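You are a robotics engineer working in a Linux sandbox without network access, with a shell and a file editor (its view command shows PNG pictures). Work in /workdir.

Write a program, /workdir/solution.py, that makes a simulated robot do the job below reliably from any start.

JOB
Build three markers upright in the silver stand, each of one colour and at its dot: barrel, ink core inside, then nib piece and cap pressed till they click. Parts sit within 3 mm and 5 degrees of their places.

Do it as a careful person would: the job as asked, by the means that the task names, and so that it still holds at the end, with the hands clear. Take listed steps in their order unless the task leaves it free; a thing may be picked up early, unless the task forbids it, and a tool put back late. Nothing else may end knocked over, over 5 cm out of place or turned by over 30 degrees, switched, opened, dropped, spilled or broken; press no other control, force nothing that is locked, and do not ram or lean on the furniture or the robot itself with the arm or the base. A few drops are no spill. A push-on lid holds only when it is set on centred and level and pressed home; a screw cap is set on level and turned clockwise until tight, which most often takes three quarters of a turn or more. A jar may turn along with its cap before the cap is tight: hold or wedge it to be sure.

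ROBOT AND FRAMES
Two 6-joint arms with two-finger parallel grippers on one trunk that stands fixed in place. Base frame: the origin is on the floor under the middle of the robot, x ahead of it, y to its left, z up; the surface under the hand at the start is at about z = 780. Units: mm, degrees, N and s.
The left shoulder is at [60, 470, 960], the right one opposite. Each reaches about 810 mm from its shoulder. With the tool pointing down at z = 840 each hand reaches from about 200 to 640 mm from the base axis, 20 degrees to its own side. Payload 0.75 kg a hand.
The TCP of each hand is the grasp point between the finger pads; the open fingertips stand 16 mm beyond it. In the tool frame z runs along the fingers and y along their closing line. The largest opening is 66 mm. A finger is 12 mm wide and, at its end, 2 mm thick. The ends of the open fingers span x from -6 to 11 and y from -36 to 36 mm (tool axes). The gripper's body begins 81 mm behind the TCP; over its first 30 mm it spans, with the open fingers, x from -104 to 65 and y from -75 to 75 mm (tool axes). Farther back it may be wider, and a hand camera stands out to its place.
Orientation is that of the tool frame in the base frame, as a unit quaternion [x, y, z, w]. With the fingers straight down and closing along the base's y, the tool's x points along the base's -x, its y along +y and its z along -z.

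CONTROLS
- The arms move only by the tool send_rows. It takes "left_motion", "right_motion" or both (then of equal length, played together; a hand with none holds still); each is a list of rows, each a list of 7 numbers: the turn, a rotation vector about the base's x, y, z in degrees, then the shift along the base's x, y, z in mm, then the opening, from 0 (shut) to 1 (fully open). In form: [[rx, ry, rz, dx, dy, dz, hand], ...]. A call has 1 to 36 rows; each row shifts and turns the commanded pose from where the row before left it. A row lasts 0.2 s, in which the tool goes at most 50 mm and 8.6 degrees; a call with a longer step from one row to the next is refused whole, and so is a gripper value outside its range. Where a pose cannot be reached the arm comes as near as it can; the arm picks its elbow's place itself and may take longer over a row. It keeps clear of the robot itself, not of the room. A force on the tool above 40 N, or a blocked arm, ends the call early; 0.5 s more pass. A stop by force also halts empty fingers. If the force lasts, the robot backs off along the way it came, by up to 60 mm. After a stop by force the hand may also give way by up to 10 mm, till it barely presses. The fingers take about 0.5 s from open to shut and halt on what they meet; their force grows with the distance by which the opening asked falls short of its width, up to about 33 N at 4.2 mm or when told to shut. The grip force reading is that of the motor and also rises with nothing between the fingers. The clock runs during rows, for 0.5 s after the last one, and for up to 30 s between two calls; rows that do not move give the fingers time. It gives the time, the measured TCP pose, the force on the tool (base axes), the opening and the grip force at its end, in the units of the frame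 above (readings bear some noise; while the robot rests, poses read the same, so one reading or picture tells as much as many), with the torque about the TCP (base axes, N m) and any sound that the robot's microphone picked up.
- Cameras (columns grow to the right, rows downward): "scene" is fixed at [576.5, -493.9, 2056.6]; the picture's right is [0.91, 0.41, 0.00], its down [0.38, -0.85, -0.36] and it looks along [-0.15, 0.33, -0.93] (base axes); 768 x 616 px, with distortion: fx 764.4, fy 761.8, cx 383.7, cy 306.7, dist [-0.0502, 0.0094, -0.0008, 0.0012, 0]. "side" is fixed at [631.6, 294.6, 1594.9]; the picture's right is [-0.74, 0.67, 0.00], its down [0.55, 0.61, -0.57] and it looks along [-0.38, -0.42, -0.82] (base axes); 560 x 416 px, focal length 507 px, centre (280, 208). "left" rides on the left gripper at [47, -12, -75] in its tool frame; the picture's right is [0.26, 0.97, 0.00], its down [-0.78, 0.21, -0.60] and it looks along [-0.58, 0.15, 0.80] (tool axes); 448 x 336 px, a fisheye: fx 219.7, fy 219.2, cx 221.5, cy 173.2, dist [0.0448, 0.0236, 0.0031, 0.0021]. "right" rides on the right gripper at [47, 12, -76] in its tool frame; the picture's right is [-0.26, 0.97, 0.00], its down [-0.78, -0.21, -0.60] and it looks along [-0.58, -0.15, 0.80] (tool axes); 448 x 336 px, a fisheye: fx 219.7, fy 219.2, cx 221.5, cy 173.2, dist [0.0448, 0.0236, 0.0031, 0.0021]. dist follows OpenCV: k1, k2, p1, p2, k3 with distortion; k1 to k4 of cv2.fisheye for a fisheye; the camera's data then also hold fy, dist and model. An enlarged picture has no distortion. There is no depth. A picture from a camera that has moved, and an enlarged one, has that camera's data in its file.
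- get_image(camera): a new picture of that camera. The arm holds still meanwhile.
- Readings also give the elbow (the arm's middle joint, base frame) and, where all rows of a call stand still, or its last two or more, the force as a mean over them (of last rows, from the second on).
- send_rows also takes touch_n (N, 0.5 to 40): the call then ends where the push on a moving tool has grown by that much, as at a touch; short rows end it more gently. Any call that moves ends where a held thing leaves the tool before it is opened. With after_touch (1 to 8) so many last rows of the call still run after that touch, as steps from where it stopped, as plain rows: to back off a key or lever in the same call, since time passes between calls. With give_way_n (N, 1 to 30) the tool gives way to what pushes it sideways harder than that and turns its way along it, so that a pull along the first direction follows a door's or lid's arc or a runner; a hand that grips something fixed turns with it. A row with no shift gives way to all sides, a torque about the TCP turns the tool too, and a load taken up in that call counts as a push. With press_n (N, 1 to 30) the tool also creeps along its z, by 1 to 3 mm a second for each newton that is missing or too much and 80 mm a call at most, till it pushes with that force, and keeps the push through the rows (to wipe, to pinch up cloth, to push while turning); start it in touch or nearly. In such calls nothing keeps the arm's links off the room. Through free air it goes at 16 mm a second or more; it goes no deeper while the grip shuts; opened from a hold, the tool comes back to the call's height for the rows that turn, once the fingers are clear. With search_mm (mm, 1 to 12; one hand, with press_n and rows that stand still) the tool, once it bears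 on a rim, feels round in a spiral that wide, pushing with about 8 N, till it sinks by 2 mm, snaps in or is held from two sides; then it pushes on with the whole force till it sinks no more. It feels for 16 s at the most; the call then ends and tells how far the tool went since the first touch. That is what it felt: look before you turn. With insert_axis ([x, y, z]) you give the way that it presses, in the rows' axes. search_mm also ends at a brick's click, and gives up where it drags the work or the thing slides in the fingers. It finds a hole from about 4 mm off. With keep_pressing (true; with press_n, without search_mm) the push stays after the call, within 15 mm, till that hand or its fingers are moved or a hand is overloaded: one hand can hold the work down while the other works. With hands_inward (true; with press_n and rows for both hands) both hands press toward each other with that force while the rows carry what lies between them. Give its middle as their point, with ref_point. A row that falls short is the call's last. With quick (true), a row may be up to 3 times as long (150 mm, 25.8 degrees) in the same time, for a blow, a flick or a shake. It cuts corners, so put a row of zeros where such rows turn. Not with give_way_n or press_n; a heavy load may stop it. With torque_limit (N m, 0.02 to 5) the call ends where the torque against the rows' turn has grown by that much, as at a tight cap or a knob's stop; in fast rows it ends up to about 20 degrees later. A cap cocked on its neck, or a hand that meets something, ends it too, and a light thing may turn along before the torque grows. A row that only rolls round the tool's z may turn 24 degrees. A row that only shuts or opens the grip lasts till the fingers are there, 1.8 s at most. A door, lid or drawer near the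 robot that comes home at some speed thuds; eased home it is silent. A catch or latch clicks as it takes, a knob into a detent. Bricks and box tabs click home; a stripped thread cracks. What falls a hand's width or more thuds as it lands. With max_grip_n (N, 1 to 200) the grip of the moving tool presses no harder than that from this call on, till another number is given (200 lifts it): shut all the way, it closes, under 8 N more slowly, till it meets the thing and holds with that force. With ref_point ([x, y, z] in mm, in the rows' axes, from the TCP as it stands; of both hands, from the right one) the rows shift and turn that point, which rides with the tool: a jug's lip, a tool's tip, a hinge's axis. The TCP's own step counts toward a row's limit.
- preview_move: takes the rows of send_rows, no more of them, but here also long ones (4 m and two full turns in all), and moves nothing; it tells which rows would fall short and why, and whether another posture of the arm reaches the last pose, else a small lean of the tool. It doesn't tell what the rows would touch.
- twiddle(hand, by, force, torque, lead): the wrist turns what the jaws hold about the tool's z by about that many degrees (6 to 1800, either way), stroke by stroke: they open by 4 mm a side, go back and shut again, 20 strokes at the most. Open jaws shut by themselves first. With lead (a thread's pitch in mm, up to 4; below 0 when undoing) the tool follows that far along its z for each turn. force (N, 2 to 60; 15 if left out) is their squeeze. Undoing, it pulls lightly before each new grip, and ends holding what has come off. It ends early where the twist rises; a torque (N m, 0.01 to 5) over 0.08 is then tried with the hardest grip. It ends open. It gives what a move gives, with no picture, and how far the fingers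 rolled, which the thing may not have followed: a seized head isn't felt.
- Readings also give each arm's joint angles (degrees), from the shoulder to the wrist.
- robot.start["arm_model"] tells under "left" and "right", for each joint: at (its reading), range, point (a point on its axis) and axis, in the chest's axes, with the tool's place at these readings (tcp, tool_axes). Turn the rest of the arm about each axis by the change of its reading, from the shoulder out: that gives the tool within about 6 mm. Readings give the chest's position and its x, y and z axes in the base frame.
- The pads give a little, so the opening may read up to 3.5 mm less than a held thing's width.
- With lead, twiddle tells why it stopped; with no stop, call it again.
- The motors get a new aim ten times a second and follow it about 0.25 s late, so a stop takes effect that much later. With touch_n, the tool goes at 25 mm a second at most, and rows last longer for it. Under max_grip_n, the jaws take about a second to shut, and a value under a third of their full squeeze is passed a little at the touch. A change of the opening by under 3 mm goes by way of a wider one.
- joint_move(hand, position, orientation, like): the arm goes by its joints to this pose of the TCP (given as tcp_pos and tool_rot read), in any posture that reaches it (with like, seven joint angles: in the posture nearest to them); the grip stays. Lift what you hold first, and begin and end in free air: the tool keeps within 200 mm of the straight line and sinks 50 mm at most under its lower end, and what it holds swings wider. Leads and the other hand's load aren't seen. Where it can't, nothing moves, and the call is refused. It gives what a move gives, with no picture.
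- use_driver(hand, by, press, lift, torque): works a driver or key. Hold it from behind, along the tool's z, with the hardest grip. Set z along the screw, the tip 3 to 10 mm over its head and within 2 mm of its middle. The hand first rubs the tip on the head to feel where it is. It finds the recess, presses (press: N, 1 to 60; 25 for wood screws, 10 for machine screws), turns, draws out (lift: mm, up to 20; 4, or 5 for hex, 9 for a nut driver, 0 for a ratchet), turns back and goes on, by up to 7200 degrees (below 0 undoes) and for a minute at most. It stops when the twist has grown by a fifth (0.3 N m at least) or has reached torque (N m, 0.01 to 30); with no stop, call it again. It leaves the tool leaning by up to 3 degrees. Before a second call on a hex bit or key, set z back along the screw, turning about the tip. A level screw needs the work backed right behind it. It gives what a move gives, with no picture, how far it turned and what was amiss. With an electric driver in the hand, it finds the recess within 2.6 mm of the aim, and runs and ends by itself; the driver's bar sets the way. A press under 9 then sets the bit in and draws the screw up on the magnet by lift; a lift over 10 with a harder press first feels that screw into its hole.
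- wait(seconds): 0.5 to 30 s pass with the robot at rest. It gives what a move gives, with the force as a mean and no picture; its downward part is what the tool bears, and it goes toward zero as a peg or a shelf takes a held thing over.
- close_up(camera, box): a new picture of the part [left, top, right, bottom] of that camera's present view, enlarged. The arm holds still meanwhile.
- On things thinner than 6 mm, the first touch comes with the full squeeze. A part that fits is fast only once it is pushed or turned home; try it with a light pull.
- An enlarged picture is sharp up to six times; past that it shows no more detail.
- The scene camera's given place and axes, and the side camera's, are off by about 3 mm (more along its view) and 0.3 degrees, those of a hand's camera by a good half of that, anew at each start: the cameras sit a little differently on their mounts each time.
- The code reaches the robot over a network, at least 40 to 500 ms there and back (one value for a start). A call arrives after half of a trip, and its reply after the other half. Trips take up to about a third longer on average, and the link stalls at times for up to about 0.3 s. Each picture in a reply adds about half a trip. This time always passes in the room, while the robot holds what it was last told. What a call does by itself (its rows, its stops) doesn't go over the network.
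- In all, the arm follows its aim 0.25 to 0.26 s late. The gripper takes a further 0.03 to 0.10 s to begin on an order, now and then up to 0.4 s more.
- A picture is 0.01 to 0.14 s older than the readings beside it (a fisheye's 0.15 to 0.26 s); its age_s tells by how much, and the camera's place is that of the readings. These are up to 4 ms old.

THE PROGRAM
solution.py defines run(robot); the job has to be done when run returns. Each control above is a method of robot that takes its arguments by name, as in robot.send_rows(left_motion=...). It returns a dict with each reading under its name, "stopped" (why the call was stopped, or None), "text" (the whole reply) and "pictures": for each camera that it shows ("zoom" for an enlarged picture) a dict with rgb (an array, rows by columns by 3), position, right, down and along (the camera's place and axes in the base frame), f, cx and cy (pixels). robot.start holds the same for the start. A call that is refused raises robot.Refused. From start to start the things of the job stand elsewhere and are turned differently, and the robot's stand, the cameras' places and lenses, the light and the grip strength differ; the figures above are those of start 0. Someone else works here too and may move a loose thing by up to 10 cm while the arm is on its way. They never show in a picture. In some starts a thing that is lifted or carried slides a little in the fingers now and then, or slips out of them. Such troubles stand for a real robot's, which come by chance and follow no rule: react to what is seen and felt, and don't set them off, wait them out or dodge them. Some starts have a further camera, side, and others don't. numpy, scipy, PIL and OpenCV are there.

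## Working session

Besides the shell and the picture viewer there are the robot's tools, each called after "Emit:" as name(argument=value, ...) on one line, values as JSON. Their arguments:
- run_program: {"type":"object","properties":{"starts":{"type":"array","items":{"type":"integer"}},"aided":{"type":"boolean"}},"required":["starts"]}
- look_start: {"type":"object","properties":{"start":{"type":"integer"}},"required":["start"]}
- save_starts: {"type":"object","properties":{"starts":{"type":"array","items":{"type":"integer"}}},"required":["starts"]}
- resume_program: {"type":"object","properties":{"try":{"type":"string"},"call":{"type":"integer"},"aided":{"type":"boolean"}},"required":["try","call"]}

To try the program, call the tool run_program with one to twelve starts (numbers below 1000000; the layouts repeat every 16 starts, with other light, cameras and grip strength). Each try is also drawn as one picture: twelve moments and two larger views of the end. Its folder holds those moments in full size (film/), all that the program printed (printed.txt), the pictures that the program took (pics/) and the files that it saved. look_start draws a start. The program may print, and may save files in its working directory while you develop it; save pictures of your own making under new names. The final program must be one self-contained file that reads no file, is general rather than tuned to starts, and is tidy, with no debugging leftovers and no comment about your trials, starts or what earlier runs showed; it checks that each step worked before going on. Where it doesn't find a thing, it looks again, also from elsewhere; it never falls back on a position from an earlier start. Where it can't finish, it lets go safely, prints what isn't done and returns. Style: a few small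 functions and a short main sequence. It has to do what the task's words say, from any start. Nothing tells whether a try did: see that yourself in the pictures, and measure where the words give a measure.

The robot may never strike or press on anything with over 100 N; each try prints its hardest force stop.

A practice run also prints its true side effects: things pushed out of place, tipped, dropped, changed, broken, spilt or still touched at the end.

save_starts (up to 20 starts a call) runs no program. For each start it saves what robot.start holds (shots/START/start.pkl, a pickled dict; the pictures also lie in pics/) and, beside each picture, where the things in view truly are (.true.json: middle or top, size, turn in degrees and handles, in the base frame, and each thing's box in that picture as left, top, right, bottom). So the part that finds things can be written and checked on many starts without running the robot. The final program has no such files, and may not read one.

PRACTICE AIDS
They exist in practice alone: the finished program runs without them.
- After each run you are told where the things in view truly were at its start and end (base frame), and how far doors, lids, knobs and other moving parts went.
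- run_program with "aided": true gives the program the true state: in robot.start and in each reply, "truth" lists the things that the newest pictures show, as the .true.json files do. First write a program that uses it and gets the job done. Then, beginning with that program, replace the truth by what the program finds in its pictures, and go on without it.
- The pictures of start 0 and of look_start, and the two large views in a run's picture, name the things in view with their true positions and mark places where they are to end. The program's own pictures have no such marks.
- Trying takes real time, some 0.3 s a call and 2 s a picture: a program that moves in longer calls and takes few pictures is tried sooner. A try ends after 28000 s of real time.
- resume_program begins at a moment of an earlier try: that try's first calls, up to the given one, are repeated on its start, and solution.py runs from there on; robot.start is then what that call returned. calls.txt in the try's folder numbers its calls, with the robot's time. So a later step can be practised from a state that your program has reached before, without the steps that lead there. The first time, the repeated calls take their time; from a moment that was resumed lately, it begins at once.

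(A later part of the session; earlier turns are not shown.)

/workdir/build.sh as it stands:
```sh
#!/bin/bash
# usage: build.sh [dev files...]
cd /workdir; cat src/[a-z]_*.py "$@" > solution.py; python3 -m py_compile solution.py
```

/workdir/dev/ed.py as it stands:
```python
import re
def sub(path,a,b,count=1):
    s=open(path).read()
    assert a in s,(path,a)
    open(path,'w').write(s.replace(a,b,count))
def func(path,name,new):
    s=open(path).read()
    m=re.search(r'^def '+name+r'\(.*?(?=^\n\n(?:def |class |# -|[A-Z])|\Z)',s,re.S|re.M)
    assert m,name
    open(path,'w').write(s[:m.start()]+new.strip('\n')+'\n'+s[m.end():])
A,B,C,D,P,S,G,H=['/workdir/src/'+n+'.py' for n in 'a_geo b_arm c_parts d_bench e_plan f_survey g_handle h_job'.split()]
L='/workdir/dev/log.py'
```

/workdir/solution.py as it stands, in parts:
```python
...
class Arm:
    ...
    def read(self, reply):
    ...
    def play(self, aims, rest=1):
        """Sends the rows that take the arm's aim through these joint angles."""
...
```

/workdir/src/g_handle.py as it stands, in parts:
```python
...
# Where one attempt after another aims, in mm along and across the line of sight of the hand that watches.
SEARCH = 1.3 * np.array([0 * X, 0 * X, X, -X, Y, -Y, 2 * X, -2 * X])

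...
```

```bash
cd /workdir && grep -n "PICK\|DONE" runs/052_start640013/log.txt | head -8 | cut -c1-200; awk '/PICK/{n++} n>=1 && n<=3' runs/052_start640013/log.txt | grep -v "step \|fit .* pick\|fit .* ok" | cut -c1-230 | head -90
```

```text
30:[82 t196 r217] PICK right cost 0.3  blue barrel foot [450.05 -23.01 791.66] lean [ 0.35 -0.12] grasp tilt 23 TRUE [455.0, -32.0, 841.0] tilt 0
54:[111 t270 r293] DONE blue barrel TRUE [423.0, -205.0, 847.0] tilt 0
56:[112 t270 r295] PICK right cost 0.7  red barrel foot [451.    28.55 792.  ] lean [ 0.5  -0.23] grasp tilt 30 TRUE [455.0, 20.0, 841.0] tilt 0
78:[145 t348 r387] DONE red barrel TRUE [423.0, -95.0, 847.0] tilt 0
80:[146 t348 r388] PICK right cost 2.5  purple barrel foot [450.92  80.73 792.1 ] lean [ 0.4  -0.21] grasp tilt 45 TRUE [455.0, 72.0, 841.0] tilt 0
114:[194 t457 r537] DONE purple barrel TRUE [423.0, -150.0, 847.0] tilt 0
116:[195 t457 r540] PICK right cost 0.0  blue core foot [ 450.54 -312.58  792.02] lean [-0.05  0.06] grasp tilt 0 TRUE [455.0, -320.0, 830.0] tilt 0
133:[217 t511 r604] DONE blue core TRUE [423.0, -204.0, 848.0] tilt 0
[82 t196 r217] PICK right cost 0.3  blue barrel foot [450.05 -23.01 791.66] lean [ 0.35 -0.12] grasp tilt 23 TRUE [455.0, -32.0, 841.0] tilt 0
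[87 t216 r231]    line_up 1 calls; off [-0.55  1.17  7.67] q [47.39 37.02 70.77  1.79 50.37 -5.49]
[88 t219 r233]    lower 1 calls; left 3.3 at [448.93 -22.71 874.7 ] push 1.8
[89 t220 r234]    lower 1 calls; left 2.0 at [447.9  -22.91 873.37] push 0.8
[90 t222 r235]    lower 1 calls; left 1.1 at [447.88 -22.59 872.48] push -0.8
[92 t226 r241]    picked right p [447.17 -23.44 910.18] q [47.54 35.33 69.19  1.62 54.09 -5.3 ] aim-q [-0.1  -1.64 -0.21  0.26 -0.28 -0.17] gap 11.8 push -1.7
[94 t239 r254]    watcher [364.88  77.6  936.45] sight [ 0.22 -0.9  -0.38] own [ 0.4   0.15 -0.91] holder q [ 36.99   7.75 107.38  -3.49  43.67   6.91]
[96 t239 r257]    fit 015 m1 0.89 blue hole foot [ 419.86 -196.34  797.4 ] lean [0. 0.] moved [ 0. -0.  0.] 
[96 t239 r257]    fit 015 m1 0.83 blue barrel foot [ 419.07 -197.69  848.41] lean [-1.4  -0.18] moved [-0.07  0.1   1.05] TRUE [421.0, -206.0, 898.0] tilt 1
[96 t239 r257]    own sees [0.67 0.75 0.4 ] watcher shift [-0.43  0.62 -1.7 ] score 0.83 in-hand change [-2.24 -0.88 -0.23] twist [ 0.57 -1.12 -0.23]
[99 t247 r265]    line_up 3 calls; off [1.37 1.17 8.31] q [ 36.56  10.2  106.77  -2.47  42.8    7.23]
[100 t249 r267]    lower 1 calls; left 5.3 at [ 420.36 -196.27  824.72] push 4.3
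[100 t249 r267]    entered None
[104 t256 r278]    fit 016 m1 0.88 blue hole foot [ 419.67 -196.41  797.29] lean [0. 0.] moved [ 0.   -0.   -0.01] 
[104 t256 r278]    fit 016 m1 0.80 blue barrel foot [ 417.61 -196.74  844.72] lean [ 0.07 -0.14] moved [-1.02 -0.31  1.34] TRUE [421.0, -205.0, 895.0] tilt 1
[104 t256 r278]    own sees [0.48 0.67 0.3 ] watcher shift [ 0.01  0.58 -1.34] score 0.80 in-hand change [1.2  0.22 0.24] twist [-0.17  0.25  0.07]
[105 t260 r281]    line_up 1 calls; off [1.83 1.33 7.08] q [ 36.73  10.39 106.69  -3.01  42.58   7.49]
[106 t262 r284]    lower 1 calls; left 1.5 at [ 419.6  -196.51  820.77] push 2.7
[108 t262 r286]    fit 017 m0 0.96 blue barrel foot [ 419.59 -196.17  819.4 ] lean [1.06 0.23] moved [-0.23  0.79  0.63] TRUE [424.0, -205.0, 869.0] tilt 2
[108 t262 r286]    check score 0.96 in-hand change [0.33 0.29 1.34] twist [-0.31 -0.06  0.12]
[108 t262 r286]    entered [ 419.67 -196.41  825.29]
[109 t265 r290]    seated True off [  0.49   0.45 -26.88] push -1.3
[111 t270 r293] DONE blue barrel TRUE [423.0, -205.0, 847.0] tilt 0
[112 t270 r295] PICK right cost 0.7  red barrel foot [451.    28.55 792.  ] lean [ 0.5  -0.23] grasp tilt 30 TRUE [455.0, 20.0, 841.0] tilt 0
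[117 t287 r307]    line_up 1 calls; off [ 0.79 -0.54  4.71] q [50.78 41.62 65.08  0.12 44.68 -1.08]
[118 t288 r310]    lower 1 calls; left 1.1 at [452.1   28.19 872.38] push 2.5
[120 t292 r316]    picked right p [453.44  29.46 907.06] q [50.73 41.05 61.67 -0.   48.77 -1.11] aim-q [-0.02 -2.3   0.47  0.17 -0.34 -0.14] gap 11.7 push -0.2
[122 t305 r330]    watcher [341.7  193.88 939.22] sight [ 0.28 -0.88 -0.38] own [ 0.46  0.08 -0.88] holder q [ 51.46  19.81  92.47 -21.2   44.8   41.61]
[124 t305 r333]    fit 020 m1 0.88 red hole foot [419.58 -86.   797.35] lean [0. 0.] moved [ 0.   -0.01 -0.01] 
[124 t305 r333]    fit 020 m1 0.98 red barrel foot [419.05 -83.92 846.57] lean [-0.51 -0.93] moved [ 0.75  0.41 -0.15] TRUE [422.0, -94.0, 897.0] tilt 1
[124 t305 r333]    own sees [0.53 1.1  0.36] watcher shift [ 0.54  1.1  -2.16] score 0.98 in-hand change [-2.52  0.13 -0.7 ] twist [-0.45 -0.74  0.25]
[128 t315 r344]    line_up 4 calls; off [0.69 1.39 7.72] q [ 51.32  21.61  92.07 -21.18  44.38  40.53]
[129 t317 r347]    lower 1 calls; left 4.7 at [419.79 -86.28 824.01] push 3.3
[129 t317 r347]    entered None
[133 t324 r358]    fit 021 m1 0.86 red hole foot [419.14 -85.82 797.16] lean [0. 0.] moved [ 0.01  0.   -0.01] 
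[133 t324 r358]    fit 021 m1 0.98 red barrel foot [417.16 -87.18 844.53] lean [-0.11  0.18] moved [0.21 0.54 0.5 ] TRUE [421.0, -96.0, 895.0] tilt 0
[133 t324 r358]    own sees [0.08 1.26 0.17] watcher shift [-0.03  1.   -2.36] score 0.98 in-hand change [0.77 0.44 0.15] twist [ 0.18 -0.23 -0.09]
[139 t338 r372]    line_up 6 calls; off [1.   0.89 3.69] q [ 50.87  21.9   92.27 -20.27  43.7   39.24]
[140 t340 r375]    lower 1 calls; left 3.2 at [419.14 -86.01 822.31] push 2.4
[142 t340 r378]    fit 022 m0 0.96 red barrel foot [419.46 -86.45 821.82] lean [0.6  0.92] moved [0.15 0.04 0.5 ] TRUE [424.0, -95.0, 872.0] tilt 1
[142 t340 r378]    check score 0.96 in-hand change [ 0.11 -0.52  0.51] twist [ 0.08  0.1  -0.04]
[142 t340 r378]    entered [419.14 -85.82 825.16]
[143 t344 r382]    seated True off [ -0.41  -0.06 -26.06] push -0.6
[145 t348 r387] DONE red barrel TRUE [423.0, -95.0, 847.0] tilt 0
[146 t348 r388] PICK right cost 2.5  purple barrel foot [450.92  80.73 792.1 ] lean [ 0.4  -0.21] grasp tilt 45 TRUE [455.0, 72.0, 841.0] tilt 0
[151 t363 r400]    line_up 1 calls; off [0.94 1.52 5.6 ] q [ 57.2   44.73  65.62 -25.01  29.38  32.9 ]
[152 t365 r402]    lower 1 calls; left -0.4 at [450.91  82.16 871.07] push 1.0
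[154 t369 r409]    picked right p [450.22  80.84 909.49] q [ 57.2   43.3   63.23 -22.47  33.41  30.02] aim-q [ 0.07 -2.24  0.64 -0.2  -0.64  0.2 ] gap 12.1 push -1.9
[159 t389 r435]    watcher [506.06 133.8  939.41] sight [-0.24 -0.89 -0.38] own [ 0.57 -0.07 -0.82] holder q [ 54.9   14.55 107.59 -55.19  44.6   89.4 ]
[161 t389 r439]    fit 025 m1 0.74 purple hole foot [ 419.93 -141.16  797.67] lean [0. 0.] moved [-0. -0.  0.] 
[161 t389 r439]    fit 025 m1 0.97 purple barrel foot [ 418.76 -142.27  846.47] lean [-0.63  0.11] moved [ 0.26 -0.23  0.24] TRUE [421.0, -151.0, 897.0] tilt 0
[161 t389 r439]    own sees [0.82 0.93 0.67] watcher shift [ 1.1   0.18 -1.11] score 0.97 in-hand change [-1.05  0.77 -0.7 ] twist [ 0.03 -0.5  -0.03]
[162 t392 r441]    line_up 1 calls; off [1.16 1.25 8.21] q [ 54.46  16.31 107.38 -55.7   43.31  90.82]
[163 t394 r444]    lower 1 calls; left 5.0 at [ 420.15 -140.56  824.69] push 3.4
[163 t394 r444]    entered None
[169 t405 r459]    fit 026 m1 0.74 purple hole foot [ 419.76 -141.88  797.52] lean [0. 0.] moved [ 0.01  0.   -0.01] 
[169 t405 r459]    fit 026 m1 0.93 purple barrel foot [ 417.68 -144.18  846.36] lean [ 0.12 -0.11] moved [ 0.05 -0.09 -0.03] TRUE [421.0, -153.0, 897.0] tilt 0
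[169 t405 r459]    own sees [0.63 0.21 0.53] watcher shift [ 1.03  0.17 -1.05] score 0.93 in-hand change [ 0.67 -1.09  0.78] twist [ 0.03  0.09 -0.03]
[171 t410 r464]    line_up 2 calls; off [1.18 1.64 9.35] q [ 54.86  16.19 107.4  -56.37  43.7   91.14]
[172 t413 r467]    lower 1 calls; left 4.3 at [ 419.56 -141.87  823.86] push 2.9
[172 t413 r467]    entered None
[178 t424 r486]    fit 027 m1 0.73 purple hole foot [ 419.7  -141.83  797.47] lean [0. 0.] moved [ 0.01 -0.   -0.  ] 
[178 t424 r486]    fit 027 m1 0.96 purple barrel foot [ 419.17 -141.69  846.73] lean [-0.13  0.05] moved [-0.33  0.03 -0.17] TRUE [422.0, -150.0, 897.0] tilt 0
[178 t424 r486]    own sees [0.57 0.26 0.47] watcher shift [ 0.97  0.38 -1.5 ] score 0.96 in-hand change [ 0.36  0.03 -0.11] twist [ 0.03 -0.03 -0.03]
[180 t429 r493]    line_up 2 calls; off [0.96 1.57 7.72] q [ 54.51  16.13 107.64 -56.    43.18  90.62]
[181 t432 r497]    lower 1 calls; left 5.0 at [ 420.45 -143.98  824.49] push 4.3
[181 t432 r497]    entered None
[187 t443 r515]    fit 028 m1 0.73 purple hole foot [ 419.73 -141.29  797.53] lean [0. 0.] moved [ 0. -0.  0.] 
[187 t443 r515]    fit 028 m1 0.94 purple barrel foot [ 419.71 -143.41  848.15] lean [-0.18 -0.  ] moved [ 0.19 -0.14  0.11] TRUE [423.0, -152.0, 899.0] tilt 0
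[187 t443 r515]    own sees [0.61 0.79 0.53] watcher shift [ 0.61  0.43 -1.39] score 0.94 in-hand change [-0.21 -0.14  0.05] twist [-0.02 -0.09  0.02]
[188 t446 r520]    line_up 1 calls; off [ 1.77  2.31 10.71] q [ 54.6   16.16 106.94 -55.51  43.19  89.9 ]
[189 t449 r525]    lower 1 calls; left 1.2 at [ 419.12 -141.74  820.7 ] push 1.2
[191 t449 r528]    fit 029 m0 0.93 purple barrel foot [ 419.32 -141.31  820.12] lean [1.26 1.18] moved [ 0.2   0.93 -0.59] TRUE [423.0, -149.0, 871.0] tilt 2
[191 t449 r528]    check score 0.93 in-hand change [0.23 0.44 0.56] twist [-0.14  0.4   0.13]
[191 t449 r528]    entered [ 419.85 -140.    825.53]
[192 t452 r533]    seated True off [ -0.07  -0.67 -26.29] push 0.1
[194 t457 r537] DONE purple barrel TRUE [423.0, -150.0, 847.0] tilt 0
```

```bash
cd /workdir && cat > dev/entry_stats.py <<'E'
import glob,re,collections,sys
st=collections.defaultdict(lambda:[0,0]); n=0; hist=collections.Counter()
for f in sorted(glob.glob('runs/*/log.txt')):
    r=int(f.split('/')[1][:3])
    if r<int(sys.argv[1]): continue
    kind=None
    for l in open(f):
        m=re.search(r'PICK \w+ cost \S+ (?:MOVE ONLY)? ?\w+ (\w+) foot',l)
        if m: kind=m.group(1); k=0
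        if 'entered' in l and kind:
            ok='None' not in l; st[kind,k][0]+=ok; st[kind,k][1]+=1; k+=1
for key in sorted(st): print(key,'%d/%d'%tuple(st[key]))
E
python3 dev/entry_stats.py 36; ls runs | cut -c1-3 | uniq -c | tail -18 | tr '\n' ' '
```

```text
('barrel', 0) 134/180
('barrel', 1) 34/47
('barrel', 2) 4/13
('barrel', 3) 6/9
('barrel', 4) 1/3
('barrel', 5) 0/2
('cap', 0) 155/158
('cap', 1) 4/4
('cap', 2) 1/1
('cap', 3) 1/1
('core', 0) 172/172
('nib', 0) 159/169
('nib', 1) 9/10
('nib', 2) 1/1
      1 033       1 034       1 035       1 037       2 038       3 039       6 040       8 041      12 042       6 043       8 044       6 045       8 046       1 047       8 049       8 050       8 051       1 052 
```

```bash
cd /workdir && python3 - <<'E'
exec(open('dev/ed.py').read())
sub('src/g_handle.py',"SEARCH = 1.3 * np.array([0 * X, 0 * X, X, -X, Y, -Y, 2 * X, -2 * X])",
"# It comes back to the middle often, since the joints scatter by as much as a part has play.\nSEARCH = 1.3 * np.array([0 * X, 0 * X, 0 * X, X, -X, 0 * X, Y, -Y, 0 * X, 2 * X, -2 * X])")
E
./build.sh && diff old/final_050.py solution.py; awk 'length>120' solution.py | wc -l
```

```text
1151c1151,1152
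< SEARCH = 1.3 * np.array([0 * X, 0 * X, X, -X, Y, -Y, 2 * X, -2 * X])
---
> # It comes back to the middle often, since the joints scatter by as much as a part has play.
> SEARCH = 1.3 * np.array([0 * X, 0 * X, 0 * X, X, -X, 0 * X, Y, -Y, 0 * X, 2 * X, -2 * X])
0
```

Emit:
run_program(starts=[752013,304000,528003,208011,464012,688015,816001,944008])

```text
start 752013: the program ran to its end; ended at 814 s after 352 calls; force stops 0; side effects: none; picture: runs/053_start752013/film.png
truly, at the start (base frame, mm): red marker barrel middle [455.0, 20.0, 841.0], turned -90.0 degrees; red ink core middle [455.0, -372.0, 830.0], turned -90.0 degrees; purple marker barrel middle [455.0, 72.0, 841.0], turned -90.0 degrees; purple ink core middle [455.0, -268.0, 830.0], turned -90.0 degrees; blue marker barrel middle [455.0, -32.0, 841.0], turned -90.0 degrees; blue ink core middle [455.0, -320.0, 830.0], turned -90.0 degrees; red nib piece middle [271.0, 67.0, 798.0], turned -156.0 degrees; red marker cap middle [320.0, -171.0, 808.0], turned -123.0 degrees; purple nib piece middle [311.0, -116.0, 809.0], turned -140.0 degrees; purple marker cap middle [330.0, -322.0, 808.0], turned -113.0 degrees; blue nib piece middle [280.0, 37.0, 798.0], turned 72.0 degrees; blue marker cap middle [268.0, -384.0, 798.0], turned 32.0 degrees; marker stand middle [415.0, -150.0, 808.0], turned -90.0 degrees; marker parts board middle [400.0, -150.0, 796.0], turned -90.0 degrees; dark green fine tip cap middle [609.0, 72.0, 787.0], turned 54.0 degrees; dark green marker middle [671.0, 28.0, 787.0], turned -126.0 degrees
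truly, at the end (base frame, mm): red marker barrel middle [423.0, -95.0, 847.0], turned -123.0 degrees; red ink core middle [423.0, -96.0, 848.0], turned -59.0 degrees; purple marker barrel middle [423.0, -150.0, 847.0], turned -140.0 degrees; purple ink core middle [423.0, -150.0, 848.0], turned -70.0 degrees; blue marker barrel middle [423.0, -205.0, 847.0], turned -111.0 degrees; blue ink core middle [423.0, -204.0, 848.0], turned -75.0 degrees; red nib piece middle [423.0, -95.0, 907.0], turned 174.0 degrees; red marker cap middle [423.0, -95.0, 919.0], turned -135.0 degrees; purple nib piece middle [423.0, -150.0, 907.0], turned -150.0 degrees; purple marker cap middle [423.0, -150.0, 919.0], turned -103.0 degrees; blue nib piece middle [423.0, -205.0, 907.0], turned 33.0 degrees; blue marker cap middle [423.0, -205.0, 919.0], turned 42.0 degrees; gift box lid middle [575.0, 590.0, 816.0], turned -84.0 degrees; spray button middle [580.0, 425.0, 892.0], slid to -0.0 (shut 0.0, open 6.0); gift box middle [575.0, 590.0, 800.0], turned -84.0 degrees; green card strip middle [590.0, -560.0, 780.0]
truly, parts that move: spray button slides from 0 (shut) to 6 (open) mm: -0 at the start, -0 to -0 on the way, -0 at the end

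start 304000: the program ran to its end; ended at 935 s after 413 calls; force stops 0; side effects: none; picture: runs/053_start304000/film.png
truly, at the start (base frame, mm): red marker barrel middle [505.0, 20.0, 841.0], turned -90.0 degrees; red ink core middle [505.0, -372.0, 830.0], turned -90.0 degrees; purple marker barrel middle [505.0, 72.0, 841.0], turned -90.0 degrees; purple ink core middle [505.0, -268.0, 830.0], turned -90.0 degrees; blue marker barrel middle [505.0, -32.0, 841.0], turned -90.0 degrees; blue ink core middle [505.0, -320.0, 830.0], turned -90.0 degrees; red nib piece middle [428.0, 149.0, 786.0], turned -151.0 degrees; red marker cap middle [397.0, -227.0, 808.0], turned -134.0 degrees; purple nib piece middle [387.0, -55.0, 809.0], turned -56.0 degrees; purple marker cap middle [371.0, -313.0, 808.0], turned 104.0 degrees; blue nib piece middle [393.0, -6.0, 809.0], turned 152.0 degrees; blue marker cap middle [416.0, -443.0, 798.0], turned 62.0 degrees; marker stand middle [465.0, -150.0, 808.0], turned -90.0 degrees; marker parts board middle [450.0, -150.0, 796.0], turned -90.0 degrees; white card panel middle [648.0, -445.0, 780.0]; dark green fine tip cap middle [659.0, 72.0, 787.0], turned 54.0 degrees
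truly, at the end (base frame, mm): red marker barrel middle [473.0, -95.0, 847.0], turned -133.0 degrees; red ink core middle [473.0, -95.0, 848.0], turned -59.0 degrees; purple marker barrel middle [473.0, -150.0, 847.0], turned -151.0 degrees; purple ink core middle [473.0, -151.0, 848.0], turned -71.0 degrees; blue marker barrel middle [473.0, -205.0, 847.0], turned -129.0 degrees; blue ink core middle [474.0, -205.0, 848.0], turned -83.0 degrees; red nib piece middle [473.0, -95.0, 907.0], turned -12.0 degrees; red marker cap middle [473.0, -95.0, 919.0], turned -167.0 degrees; purple nib piece middle [473.0, -150.0, 907.0], turned -56.0 degrees; purple marker cap middle [473.0, -150.0, 919.0], turned 113.0 degrees; blue nib piece middle [473.0, -205.0, 907.0], turned 111.0 degrees; blue marker cap middle [473.0, -205.0, 919.0], turned 81.0 degrees
truly, parts that move: spray button slides from 0 (shut) to 6 (open) mm: -0 at the start, -0 to -0 on the way, -0 at the end

start 528003: the program ran to its end; ended at 894 s after 388 calls; force stops 0; side effects: none; picture: runs/053_start528003/film.png
truly, at the start (base frame, mm): red marker barrel middle [505.0, 170.0, 841.0], turned -90.0 degrees; red ink core middle [505.0, -222.0, 830.0], turned -90.0 degrees; purple marker barrel middle [505.0, 222.0, 841.0], turned -90.0 degrees; purple ink core middle [505.0, -118.0, 830.0], turned -90.0 degrees; blue marker barrel middle [505.0, 118.0, 841.0], turned -90.0 degrees; blue ink core middle [505.0, -170.0, 830.0], turned -90.0 degrees; red nib piece middle [435.0, 306.0, 786.0], turned 23.0 degrees; red marker cap middle [328.0, -133.0, 798.0], turned 1.0 degrees; purple nib piece middle [364.0, 109.0, 809.0], turned -105.0 degrees; purple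 marker cap middle [332.0, -179.0, 787.0], turned 91.0 degrees; blue nib piece middle [445.0, 196.0, 809.0], turned -68.0 degrees; blue marker cap middle [320.0, -202.0, 798.0], turned 91.0 degrees; marker stand middle [465.0, 0.0, 808.0], turned -90.0 degrees; marker parts board middle [450.0, 0.0, 796.0], turned -90.0 degrees; dark green fine tip cap middle [659.0, 222.0, 787.0], turned 54.0 degrees
truly, at the end (base frame, mm): red marker barrel middle [473.0, 55.0, 847.0], turned -109.0 degrees; red ink core middle [473.0, 55.0, 848.0], turned -109.0 degrees; purple marker barrel middle [473.0, 0.0, 847.0], turned -60.0 degrees; purple ink core middle [474.0, 0.0, 848.0], turned -100.0 degrees; blue marker barrel middle [473.0, -55.0, 847.0], turned -41.0 degrees; blue ink core middle [474.0, -55.0, 848.0], turned -73.0 degrees; red nib piece middle [473.0, 55.0, 907.0], turned 130.0 degrees; red marker cap middle [473.0, 55.0, 919.0], turned -19.0 degrees; purple nib piece middle [473.0, 0.0, 907.0], turned -77.0 degrees; purple marker cap middle [473.0, 0.0, 919.0], turned 1.0 degrees; blue nib piece middle [473.0, -55.0, 907.0], turned 21.0 degrees; blue marker cap middle [473.0, -55.0, 919.0], turned 8.0 degrees; spray button middle [630.0, 575.0, 892.0], slid to -0.0 (shut 0.0, open 6.0); stamp cleaner spray middle [630.0, 575.0, 830.0], turned -90.0 degrees
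truly, parts that move: spray button slides from 0 (shut) to 6 (open) mm: -0 at the start, -0 to -0 on the way, -0 at the end

start 208011: the program ran to its end; ended at 883 s after 373 calls; force stops 0; side effects: none; picture: runs/053_start208011/film.png
truly, at the start (base frame, mm): red marker barrel middle [455.0, 20.0, 841.0], turned -90.0 degrees; red ink core middle [455.0, -372.0, 830.0], turned -90.0 degrees; purple marker barrel middle [455.0, 72.0, 841.0], turned -90.0 degrees; purple ink core middle [455.0, -268.0, 830.0], turned -90.0 degrees; blue marker barrel middle [455.0, -32.0, 841.0], turned -90.0 degrees; blue ink core middle [455.0, -320.0, 830.0], turned -90.0 degrees; red nib piece middle [302.0, 75.0, 809.0], turned -53.0 degrees; red marker cap middle [316.0, -226.0, 808.0], turned 148.0 degrees; purple nib piece middle [307.0, -121.0, 809.0], turned 82.0 degrees; purple marker cap middle [282.0, -296.0, 787.0], turned -90.0 degrees; blue nib piece middle [321.0, 41.0, 809.0], turned -147.0 degrees; blue marker cap middle [366.0, -420.0, 787.0], turned -5.0 degrees; marker stand middle [415.0, -150.0, 808.0], turned -90.0 degrees; marker parts board middle [400.0, -150.0, 796.0], turned -90.0 degrees; dark green fine tip cap middle [609.0, 72.0, 787.0], turned 54.0 degrees; dark green marker middle [671.0, 28.0, 787.0], turned -126.0 degrees
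truly, at the end (base frame, mm): red marker barrel middle [423.0, -95.0, 847.0], turned -123.0 degrees; red ink core middle [423.0, -95.0, 848.0], turned -50.0 degrees; purple marker barrel middle [423.0, -150.0, 847.0], turned -170.0 degrees; purple ink core middle [423.0, -150.0, 848.0], turned -81.0 degrees; blue marker barrel middle [423.0, -205.0, 847.0], turned -112.0 degrees; blue ink core middle [423.0, -205.0, 848.0], turned -66.0 degrees; red nib piece middle [423.0, -95.0, 907.0], turned -73.0 degrees; red marker cap middle [423.0, -95.0, 919.0], turned 156.0 degrees; purple nib piece middle [423.0, -150.0, 907.0], turned 72.0 degrees; purple marker cap middle [423.0, -150.0, 919.0], turned 23.0 degrees; blue nib piece middle [423.0, -205.0, 907.0], turned -169.0 degrees; blue marker cap middle [423.0, -205.0, 919.0], turned 46.0 degrees; gift box lid middle [575.0, 590.0, 816.0], turned -84.0 degrees; spray button middle [580.0, 425.0, 892.0], slid to -0.0 (shut 0.0, open 6.0); gift box middle [575.0, 590.0, 800.0], turned -84.0 degrees; green card strip middle [590.0, -560.0, 780.0]
truly, parts that move: spray button slides from 0 (shut) to 6 (open) mm: -0 at the start, -0 to -0 on the way, -0 at the end

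start 464012: the program ran to its end; ended at 963 s after 435 calls; force stops 0; side effects: none; picture: runs/053_start464012/film.png
truly, at the start (base frame, mm): red marker barrel middle [555.0, 120.0, 841.0], turned -90.0 degrees; red ink core middle [555.0, -272.0, 830.0], turned -90.0 degrees; purple marker barrel middle [555.0, 172.0, 841.0], turned -90.0 degrees; purple ink core middle [555.0, -168.0, 830.0], turned -90.0 degrees; blue marker barrel middle [555.0, 68.0, 841.0], turned -90.0 degrees; blue ink core middle [555.0, -220.0, 830.0], turned -90.0 degrees; red nib piece middle [487.0, 198.0, 809.0], turned 107.0 degrees; red marker cap middle [421.0, -101.0, 808.0], turned -117.0 degrees; purple nib piece middle [452.0, -23.0, 809.0], turned -173.0 degrees; purple marker cap middle [372.0, -189.0, 798.0], turned 136.0 degrees; blue nib piece middle [392.0, 84.0, 798.0], turned 81.0 degrees; blue marker cap middle [387.0, -308.0, 787.0], turned -56.0 degrees; marker stand middle [515.0, -50.0, 808.0], turned -90.0 degrees; marker parts board middle [500.0, -50.0, 796.0], turned -90.0 degrees; gift box lid middle [675.0, 690.0, 816.0], turned -84.0 degrees; gift box middle [675.0, 690.0, 800.0], turned -84.0 degrees
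truly, at the end (base frame, mm): red marker barrel middle [523.0, 5.0, 847.0], turned -119.0 degrees; red ink core middle [523.0, 5.0, 848.0], turned -115.0 degrees; purple marker barrel middle [523.0, -50.0, 847.0], turned -136.0 degrees; purple ink core middle [523.0, -50.0, 848.0], turned -103.0 degrees; blue marker barrel middle [523.0, -105.0, 847.0], turned -28.0 degrees; blue ink core middle [522.0, -105.0, 848.0], turned -102.0 degrees; red nib piece middle [523.0, 5.0, 907.0], turned 43.0 degrees; red marker cap middle [523.0, 5.0, 919.0], turned -107.0 degrees; purple nib piece middle [523.0, -50.0, 907.0], turned -161.0 degrees; purple marker cap middle [523.0, -50.0, 919.0], turned 62.0 degrees; blue nib piece middle [523.0, -105.0, 907.0], turned 62.0 degrees; blue marker cap middle [523.0, -105.0, 919.0], turned 52.0 degrees

start 688015: the program ran to its end; ended at 941 s after 378 calls; force stops 0; side effects: none; picture: runs/053_start688015/film.png
truly, at the start (base frame, mm): red marker barrel middle [505.0, 70.0, 841.0], turned -90.0 degrees; red ink core middle [505.0, -322.0, 830.0], turned -90.0 degrees; purple marker barrel middle [505.0, 122.0, 841.0], turned -90.0 degrees; purple ink core middle [505.0, -218.0, 830.0], turned -90.0 degrees; blue marker barrel middle [505.0, 18.0, 841.0], turned -90.0 degrees; blue ink core middle [505.0, -270.0, 830.0], turned -90.0 degrees; red nib piece middle [417.0, 161.0, 790.0], turned 58.0 degrees; red marker cap middle [381.0, -175.0, 808.0], turned -32.0 degrees; purple nib piece middle [434.0, 52.0, 809.0], turned 38.0 degrees; purple marker cap middle [328.0, -267.0, 798.0], turned -97.0 degrees; blue nib piece middle [393.0, 92.0, 809.0], turned 93.0 degrees; blue marker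 cap middle [391.0, -383.0, 798.0], turned -166.0 degrees; marker stand middle [465.0, -100.0, 808.0], turned -90.0 degrees; marker parts board middle [450.0, -100.0, 796.0], turned -90.0 degrees; dark green fine tip cap middle [659.0, 122.0, 787.0], turned 54.0 degrees
truly, at the end (base frame, mm): red marker barrel middle [473.0, -45.0, 847.0], turned -121.0 degrees; red ink core middle [473.0, -46.0, 848.0], turned -35.0 degrees; purple marker barrel middle [473.0, -100.0, 847.0], turned -13.0 degrees; purple ink core middle [473.0, -100.0, 848.0], turned -56.0 degrees; blue marker barrel middle [473.0, -155.0, 847.0], turned -150.0 degrees; blue ink core middle [473.0, -156.0, 848.0], turned -75.0 degrees; red nib piece middle [473.0, -45.0, 907.0], turned 80.0 degrees; red marker cap middle [473.0, -45.0, 919.0], turned 26.0 degrees; purple nib piece middle [473.0, -100.0, 907.0], turned 25.0 degrees; purple marker cap middle [473.0, -100.0, 919.0], turned -30.0 degrees; blue nib piece middle [473.0, -155.0, 907.0], turned 54.0 degrees; blue marker cap middle [473.0, -155.0, 919.0], turned -105.0 degrees; spray button middle [630.0, 475.0, 892.0], slid to -0.0 (shut 0.0, open 6.0); gift box lid middle [625.0, 640.0, 816.0], turned -84.0 degrees; gift box middle [625.0, 640.0, 800.0], turned -84.0 degrees; stamp cleaner spray middle [630.0, 475.0, 830.0], turned -90.0 degrees
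truly, parts that move: spray button slides from 0 (shut) to 6 (open) mm: -0 at the start, -0 to -0 on the way, -0 at the end

start 816001: the simulator could not run this start; take another

start 944008: the program ran to its end; ended at 854 s after 369 calls; force stops 0; side effects: none; picture: runs/053_start944008/film.png
truly, at the start (base frame, mm): red marker barrel middle [555.0, 220.0, 841.0], turned -90.0 degrees; red ink core middle [555.0, -172.0, 830.0], turned -90.0 degrees; purple marker barrel middle [555.0, 272.0, 841.0], turned -90.0 degrees; purple ink core middle [555.0, -68.0, 830.0], turned -90.0 degrees; blue marker barrel middle [555.0, 168.0, 841.0], turned -90.0 degrees; blue ink core middle [555.0, -120.0, 830.0], turned -90.0 degrees; red nib piece middle [373.0, 236.0, 798.0], turned 166.0 degrees; red marker cap middle [408.0, -3.0, 808.0], turned 79.0 degrees; purple nib piece middle [464.0, 121.0, 809.0], turned 158.0 degrees; purple marker cap middle [385.0, -141.0, 798.0], turned -102.0 degrees; blue nib piece middle [416.0, 190.0, 809.0], turned -155.0 degrees; blue marker cap middle [446.0, -181.0, 808.0], turned -143.0 degrees; marker stand middle [515.0, 50.0, 808.0], turned -90.0 degrees; marker parts board middle [500.0, 50.0, 796.0], turned -90.0 degrees
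truly, at the end (base frame, mm): red marker barrel middle [523.0, 105.0, 847.0], turned -109.0 degrees; red ink core middle [523.0, 105.0, 848.0], turned -159.0 degrees; purple marker barrel middle [523.0, 50.0, 847.0], turned -120.0 degrees; purple ink core middle [523.0, 50.0, 848.0], turned -38.0 degrees; blue marker barrel middle [523.0, -5.0, 847.0], turned -53.0 degrees; blue ink core middle [523.0, -6.0, 848.0], turned -106.0 degrees; red nib piece middle [523.0, 105.0, 907.0], turned 107.0 degrees; red marker cap middle [523.0, 105.0, 919.0], turned 89.0 degrees; purple nib piece middle [523.0, 50.0, 907.0], turned 147.0 degrees; purple marker cap middle [523.0, 50.0, 919.0], turned 138.0 degrees; blue nib piece middle [523.0, -5.0, 907.0], turned 129.0 degrees; blue marker cap middle [523.0, -5.0, 919.0], turned 176.0 degrees
```

```bash
cd /workdir && cmp solution.py runs/053_start752013/solution.py && echo "same as run 053" && cp -r src old/src_053 && cp solution.py old/final_053.py; for d in runs/053_*; do echo "== $d: $(cat $d/printed.txt 2>/dev/null)"; done
```

```text
same as run 053
== runs/053_start208011: 
== runs/053_start304000: 
== runs/053_start464012: 
== runs/053_start528003: 
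== runs/053_start688015: 
== runs/053_start752013: 
== runs/053_start944008: 
```

Emit:
run_program(starts=[112001,272002,352004,432005,592006])

```text
start 112001: the program ran to its end; ended at 854 s after 374 calls; force stops 0; side effects: none; picture: runs/054_start112001/film.png
truly, at the start (base frame, mm): red marker barrel middle [505.0, 20.0, 841.0], turned -90.0 degrees; red ink core middle [505.0, -372.0, 830.0], turned -90.0 degrees; purple marker barrel middle [505.0, 72.0, 841.0], turned -90.0 degrees; purple ink core middle [505.0, -268.0, 830.0], turned -90.0 degrees; blue marker barrel middle [505.0, -32.0, 841.0], turned -90.0 degrees; blue ink core middle [505.0, -320.0, 830.0], turned -90.0 degrees; red nib piece middle [364.0, 36.0, 809.0], turned 110.0 degrees; red marker cap middle [338.0, -257.0, 798.0], turned -112.0 degrees; purple nib piece middle [339.0, -21.0, 798.0], turned 135.0 degrees; purple marker cap middle [343.0, -290.0, 798.0], turned -20.0 degrees; blue nib piece middle [405.0, 20.0, 812.0], turned -90.0 degrees; blue marker cap middle [444.0, -394.0, 808.0], turned -4.0 degrees; marker stand middle [465.0, -150.0, 808.0], turned -90.0 degrees; marker parts board middle [450.0, -150.0, 796.0], turned -90.0 degrees; white card panel middle [648.0, -445.0, 780.0]; light green marker middle [676.0, -246.0, 790.0], turned 157.0 degrees
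truly, at the end (base frame, mm): red marker barrel middle [473.0, -95.0, 847.0], turned -128.0 degrees; red ink core middle [473.0, -95.0, 848.0], turned -48.0 degrees; purple marker barrel middle [473.0, -150.0, 847.0], turned -179.0 degrees; purple ink core middle [472.0, -151.0, 848.0], turned -69.0 degrees; blue marker barrel middle [473.0, -205.0, 847.0], turned -127.0 degrees; blue ink core middle [473.0, -205.0, 848.0], turned -80.0 degrees; red nib piece middle [473.0, -95.0, 907.0], turned 91.0 degrees; red marker cap middle [473.0, -95.0, 919.0], turned -53.0 degrees; purple nib piece middle [473.0, -150.0, 907.0], turned 145.0 degrees; purple marker cap middle [473.0, -150.0, 919.0], turned -49.0 degrees; blue nib piece middle [473.0, -205.0, 907.0], turned -111.0 degrees; blue marker cap middle [473.0, -205.0, 919.0], turned 17.0 degrees; gift box middle [625.0, 590.0, 800.0], turned -84.0 degrees
truly, parts that move: spray button slides from 0 (shut) to 6 (open) mm: -0 at the start, -0 to -0 on the way, -0 at the end

start 272002: the program ran to its end; ended at 975 s after 392 calls; force stops 0; side effects: none; picture: runs/054_start272002/film.png
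truly, at the start (base frame, mm): red marker barrel middle [455.0, 70.0, 841.0], turned -90.0 degrees; red ink core middle [455.0, -322.0, 830.0], turned -90.0 degrees; purple marker barrel middle [455.0, 122.0, 841.0], turned -90.0 degrees; purple ink core middle [455.0, -218.0, 830.0], turned -90.0 degrees; blue marker barrel middle [455.0, 18.0, 841.0], turned -90.0 degrees; blue ink core middle [455.0, -270.0, 830.0], turned -90.0 degrees; red nib piece middle [317.0, 96.0, 809.0], turned 65.0 degrees; red marker cap middle [325.0, -214.0, 808.0], turned -105.0 degrees; purple nib piece middle [293.0, 39.0, 798.0], turned 17.0 degrees; purple marker cap middle [358.0, -287.0, 808.0], turned -170.0 degrees; blue nib piece middle [355.0, 70.0, 812.0], turned -90.0 degrees; blue marker cap middle [319.0, -414.0, 798.0], turned 36.0 degrees; marker stand middle [415.0, -100.0, 808.0], turned -90.0 degrees; marker parts board middle [400.0, -100.0, 796.0], turned -90.0 degrees; dark green fine tip cap middle [609.0, 122.0, 787.0], turned 54.0 degrees; dark green marker middle [671.0, 78.0, 787.0], turned -126.0 degrees
truly, at the end (base frame, mm): red marker barrel middle [423.0, -45.0, 847.0], turned -117.0 degrees; red ink core middle [423.0, -46.0, 848.0], turned -62.0 degrees; purple marker barrel middle [423.0, -100.0, 847.0], turned -121.0 degrees; purple ink core middle [423.0, -100.0, 848.0], turned -79.0 degrees; blue marker barrel middle [423.0, -155.0, 847.0], turned -69.0 degrees; blue ink core middle [423.0, -155.0, 848.0], turned -83.0 degrees; red nib piece middle [423.0, -45.0, 907.0], turned 44.0 degrees; red marker cap middle [423.0, -45.0, 919.0], turned -155.0 degrees; purple nib piece middle [423.0, -100.0, 907.0], turned -4.0 degrees; purple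 marker cap middle [423.0, -100.0, 919.0], turned 159.0 degrees; blue nib piece middle [423.0, -155.0, 907.0], turned -111.0 degrees; blue marker cap middle [423.0, -155.0, 919.0], turned 56.0 degrees; spray button middle [580.0, 475.0, 892.0], slid to -0.0 (shut 0.0, open 6.0); gift box lid middle [575.0, 640.0, 816.0], turned -84.0 degrees; gift box middle [575.0, 640.0, 800.0], turned -84.0 degrees; stamp cleaner spray middle [580.0, 475.0, 830.0], turned -90.0 degrees
truly, parts that move: spray button slides from 0 (shut) to 6 (open) mm: -0 at the start, -0 to -0 on the way, -0 at the end

start 352004: the program ran to its end; ended at 887 s after 372 calls; force stops 0; side effects: none; picture: runs/054_start352004/film.png
truly, at the start (base frame, mm): red marker barrel middle [505.0, 120.0, 841.0], turned -90.0 degrees; red ink core middle [505.0, -272.0, 830.0], turned -90.0 degrees; purple marker barrel middle [505.0, 172.0, 841.0], turned -90.0 degrees; purple ink core middle [505.0, -168.0, 830.0], turned -90.0 degrees; blue marker barrel middle [505.0, 68.0, 841.0], turned -90.0 degrees; blue ink core middle [505.0, -220.0, 830.0], turned -90.0 degrees; red nib piece middle [364.0, 195.0, 809.0], turned -16.0 degrees; red marker cap middle [388.0, -114.0, 808.0], turned 32.0 degrees; purple nib piece middle [356.0, -8.0, 809.0], turned -166.0 degrees; purple marker cap middle [428.0, -193.0, 808.0], turned -51.0 degrees; blue nib piece middle [434.0, 112.0, 809.0], turned -122.0 degrees; blue marker cap middle [404.0, -330.0, 798.0], turned -131.0 degrees; marker stand middle [465.0, -50.0, 808.0], turned -90.0 degrees; marker parts board middle [450.0, -50.0, 796.0], turned -90.0 degrees; dark green fine tip cap middle [659.0, 172.0, 787.0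], turned 54.0 degrees; light green marker middle [676.0, -146.0, 790.0], turned 157.0 degrees
truly, at the end (base frame, mm): red marker barrel middle [473.0, 5.0, 847.0], turned -121.0 degrees; red ink core middle [473.0, 5.0, 848.0], turned -110.0 degrees; purple marker barrel middle [473.0, -50.0, 847.0], turned -134.0 degrees; purple ink core middle [473.0, -50.0, 848.0], turned -100.0 degrees; blue marker barrel middle [473.0, -105.0, 847.0], turned -23.0 degrees; blue ink core middle [473.0, -105.0, 848.0], turned -79.0 degrees; red nib piece middle [473.0, 5.0, 907.0], turned -78.0 degrees; red marker cap middle [473.0, 5.0, 919.0], turned 40.0 degrees; purple nib piece middle [473.0, -50.0, 907.0], turned 173.0 degrees; purple marker cap middle [473.0, -50.0, 919.0], turned -82.0 degrees; blue nib piece middle [473.0, -105.0, 907.0], turned -92.0 degrees; blue marker cap middle [473.0, -105.0, 919.0], turned -161.0 degrees; spray button middle [630.0, 525.0, 892.0], slid to -0.0 (shut 0.0, open 6.0); stamp cleaner spray middle [630.0, 525.0, 830.0], turned -90.0 degrees
truly, parts that move: spray button slides from 0 (shut) to 6 (open) mm: -0 at the start, -0 to -0 on the way, -0 at the end

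start 432005: the program ran to its end; ended at 830 s after 363 calls; force stops 0; side effects: none; picture: runs/054_start432005/film.png
truly, at the start (base frame, mm): red marker barrel middle [455.0, 170.0, 841.0], turned -90.0 degrees; red ink core middle [455.0, -222.0, 830.0], turned -90.0 degrees; purple marker barrel middle [455.0, 222.0, 841.0], turned -90.0 degrees; purple ink core middle [455.0, -118.0, 830.0], turned -90.0 degrees; blue marker barrel middle [455.0, 118.0, 841.0], turned -90.0 degrees; blue ink core middle [455.0, -170.0, 830.0], turned -90.0 degrees; red nib piece middle [291.0, 283.0, 798.0], turned -52.0 degrees; red marker cap middle [278.0, -94.0, 798.0], turned 149.0 degrees; purple nib piece middle [305.0, 126.0, 809.0], turned 77.0 degrees; purple marker cap middle [395.0, -190.0, 808.0], turned -163.0 degrees; blue nib piece middle [268.0, 152.0, 798.0], turned -128.0 degrees; blue marker cap middle [283.0, -262.0, 798.0], turned 13.0 degrees; marker stand middle [415.0, 0.0, 808.0], turned -90.0 degrees; marker parts board middle [400.0, 0.0, 796.0], turned -90.0 degrees; light green marker middle [626.0, -96.0, 790.0], turned 157.0 degrees; dark green fine tip cap middle [609.0, 222.0, 787.0], turned 54.0 degrees
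truly, at the end (base frame, mm): red marker barrel middle [423.0, 55.0, 847.0], turned -120.0 degrees; red ink core middle [423.0, 55.0, 848.0], turned -116.0 degrees; purple marker barrel middle [423.0, 0.0, 847.0], turned -119.0 degrees; purple ink core middle [423.0, 0.0, 848.0], turned -97.0 degrees; blue marker barrel middle [423.0, -55.0, 847.0], turned -116.0 degrees; blue ink core middle [423.0, -55.0, 848.0], turned -78.0 degrees; red nib piece middle [423.0, 55.0, 907.0], turned -132.0 degrees; red marker cap middle [423.0, 55.0, 919.0], turned 166.0 degrees; purple nib piece middle [423.0, 0.0, 907.0], turned 57.0 degrees; purple marker cap middle [423.0, 0.0, 919.0], turned 159.0 degrees; blue nib piece middle [423.0, -55.0, 907.0], turned 158.0 degrees; blue marker cap middle [423.0, -55.0, 919.0], turned -36.0 degrees; spray button middle [580.0, 575.0, 892.0], slid to -0.0 (shut 0.0, open 6.0); stamp cleaner spray middle [580.0, 575.0, 830.0], turned -90.0 degrees; dotted embossing plate middle [575.0, -575.0, 783.0], turned -88.0 degrees
truly, parts that move: spray button slides from 0 (shut) to 6 (open) mm: -0 at the start, -0 to -0 on the way, -0 at the end

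start 592006: the program ran to its end; ended at 940 s after 358 calls; force stops 0; side effects: none; picture: runs/054_start592006/film.png
truly, at the start (base frame, mm): red marker barrel middle [455.0, 120.0, 841.0], turned -90.0 degrees; red ink core middle [455.0, -272.0, 830.0], turned -90.0 degrees; purple marker barrel middle [455.0, 172.0, 841.0], turned -90.0 degrees; purple ink core middle [455.0, -168.0, 830.0], turned -90.0 degrees; blue marker barrel middle [455.0, 68.0, 841.0], turned -90.0 degrees; blue ink core middle [455.0, -220.0, 830.0], turned -90.0 degrees; red nib piece middle [325.0, 191.0, 809.0], turned -70.0 degrees; red marker cap middle [285.0, -95.0, 798.0], turned -159.0 degrees; purple nib piece middle [341.0, 90.0, 809.0], turned -56.0 degrees; purple marker cap middle [360.0, -198.0, 808.0], turned 143.0 degrees; blue nib piece middle [279.0, 156.0, 798.0], turned 20.0 degrees; blue marker cap middle [335.0, -256.0, 808.0], turned -36.0 degrees; marker stand middle [415.0, -50.0, 808.0], turned -90.0 degrees; marker parts board middle [400.0, -50.0, 796.0], turned -90.0 degrees; light green marker middle [626.0, -146.0, 790.0], turned 157.0 degrees; white card panel middle [598.0, -345.0, 780.0]
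truly, at the end (base frame, mm): red marker barrel middle [423.0, 5.0, 847.0], turned -120.0 degrees; red ink core middle [423.0, 5.0, 848.0], turned -112.0 degrees; purple marker barrel middle [423.0, -50.0, 847.0], turned -89.0 degrees; purple ink core middle [423.0, -51.0, 848.0], turned -78.0 degrees; blue marker barrel middle [423.0, -105.0, 847.0], turned -60.0 degrees; blue ink core middle [422.0, -105.0, 848.0], turned -78.0 degrees; red nib piece middle [423.0, 5.0, 907.0], turned -18.0 degrees; red marker cap middle [423.0, 5.0, 919.0], turned -158.0 degrees; purple nib piece middle [423.0, -50.0, 907.0], turned -77.0 degrees; purple marker cap middle [423.0, -50.0, 919.0], turned 122.0 degrees; blue nib piece middle [423.0, -105.0, 907.0], turned 42.0 degrees; blue marker cap middle [423.0, -105.0, 919.0], turned 7.0 degrees; spray button middle [580.0, 525.0, 892.0], slid to -0.0 (shut 0.0, open 6.0); stamp cleaner spray middle [580.0, 525.0, 830.0], turned -90.0 degrees; gift box lid middle [575.0, 690.0, 816.0], turned -84.0 degrees; gift box middle [575.0, 690.0, 800.0], turned -84.0 degrees
truly, parts that move: spray button slides from 0 (shut) to 6 (open) mm: -0 at the start, -0 to -0 on the way, -0 at the end
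```

```bash
cd /workdir && cmp solution.py old/final_053.py && echo "same as runs 053/054"; for d in runs/054_*; do echo "== $d: $(cat $d/printed.txt 2>/dev/null)"; done
```

```text
same as runs 053/054
== runs/054_start112001: 
== runs/054_start272002: 
== runs/054_start352004: 
== runs/054_start432005: 
== runs/054_start592006: 
```

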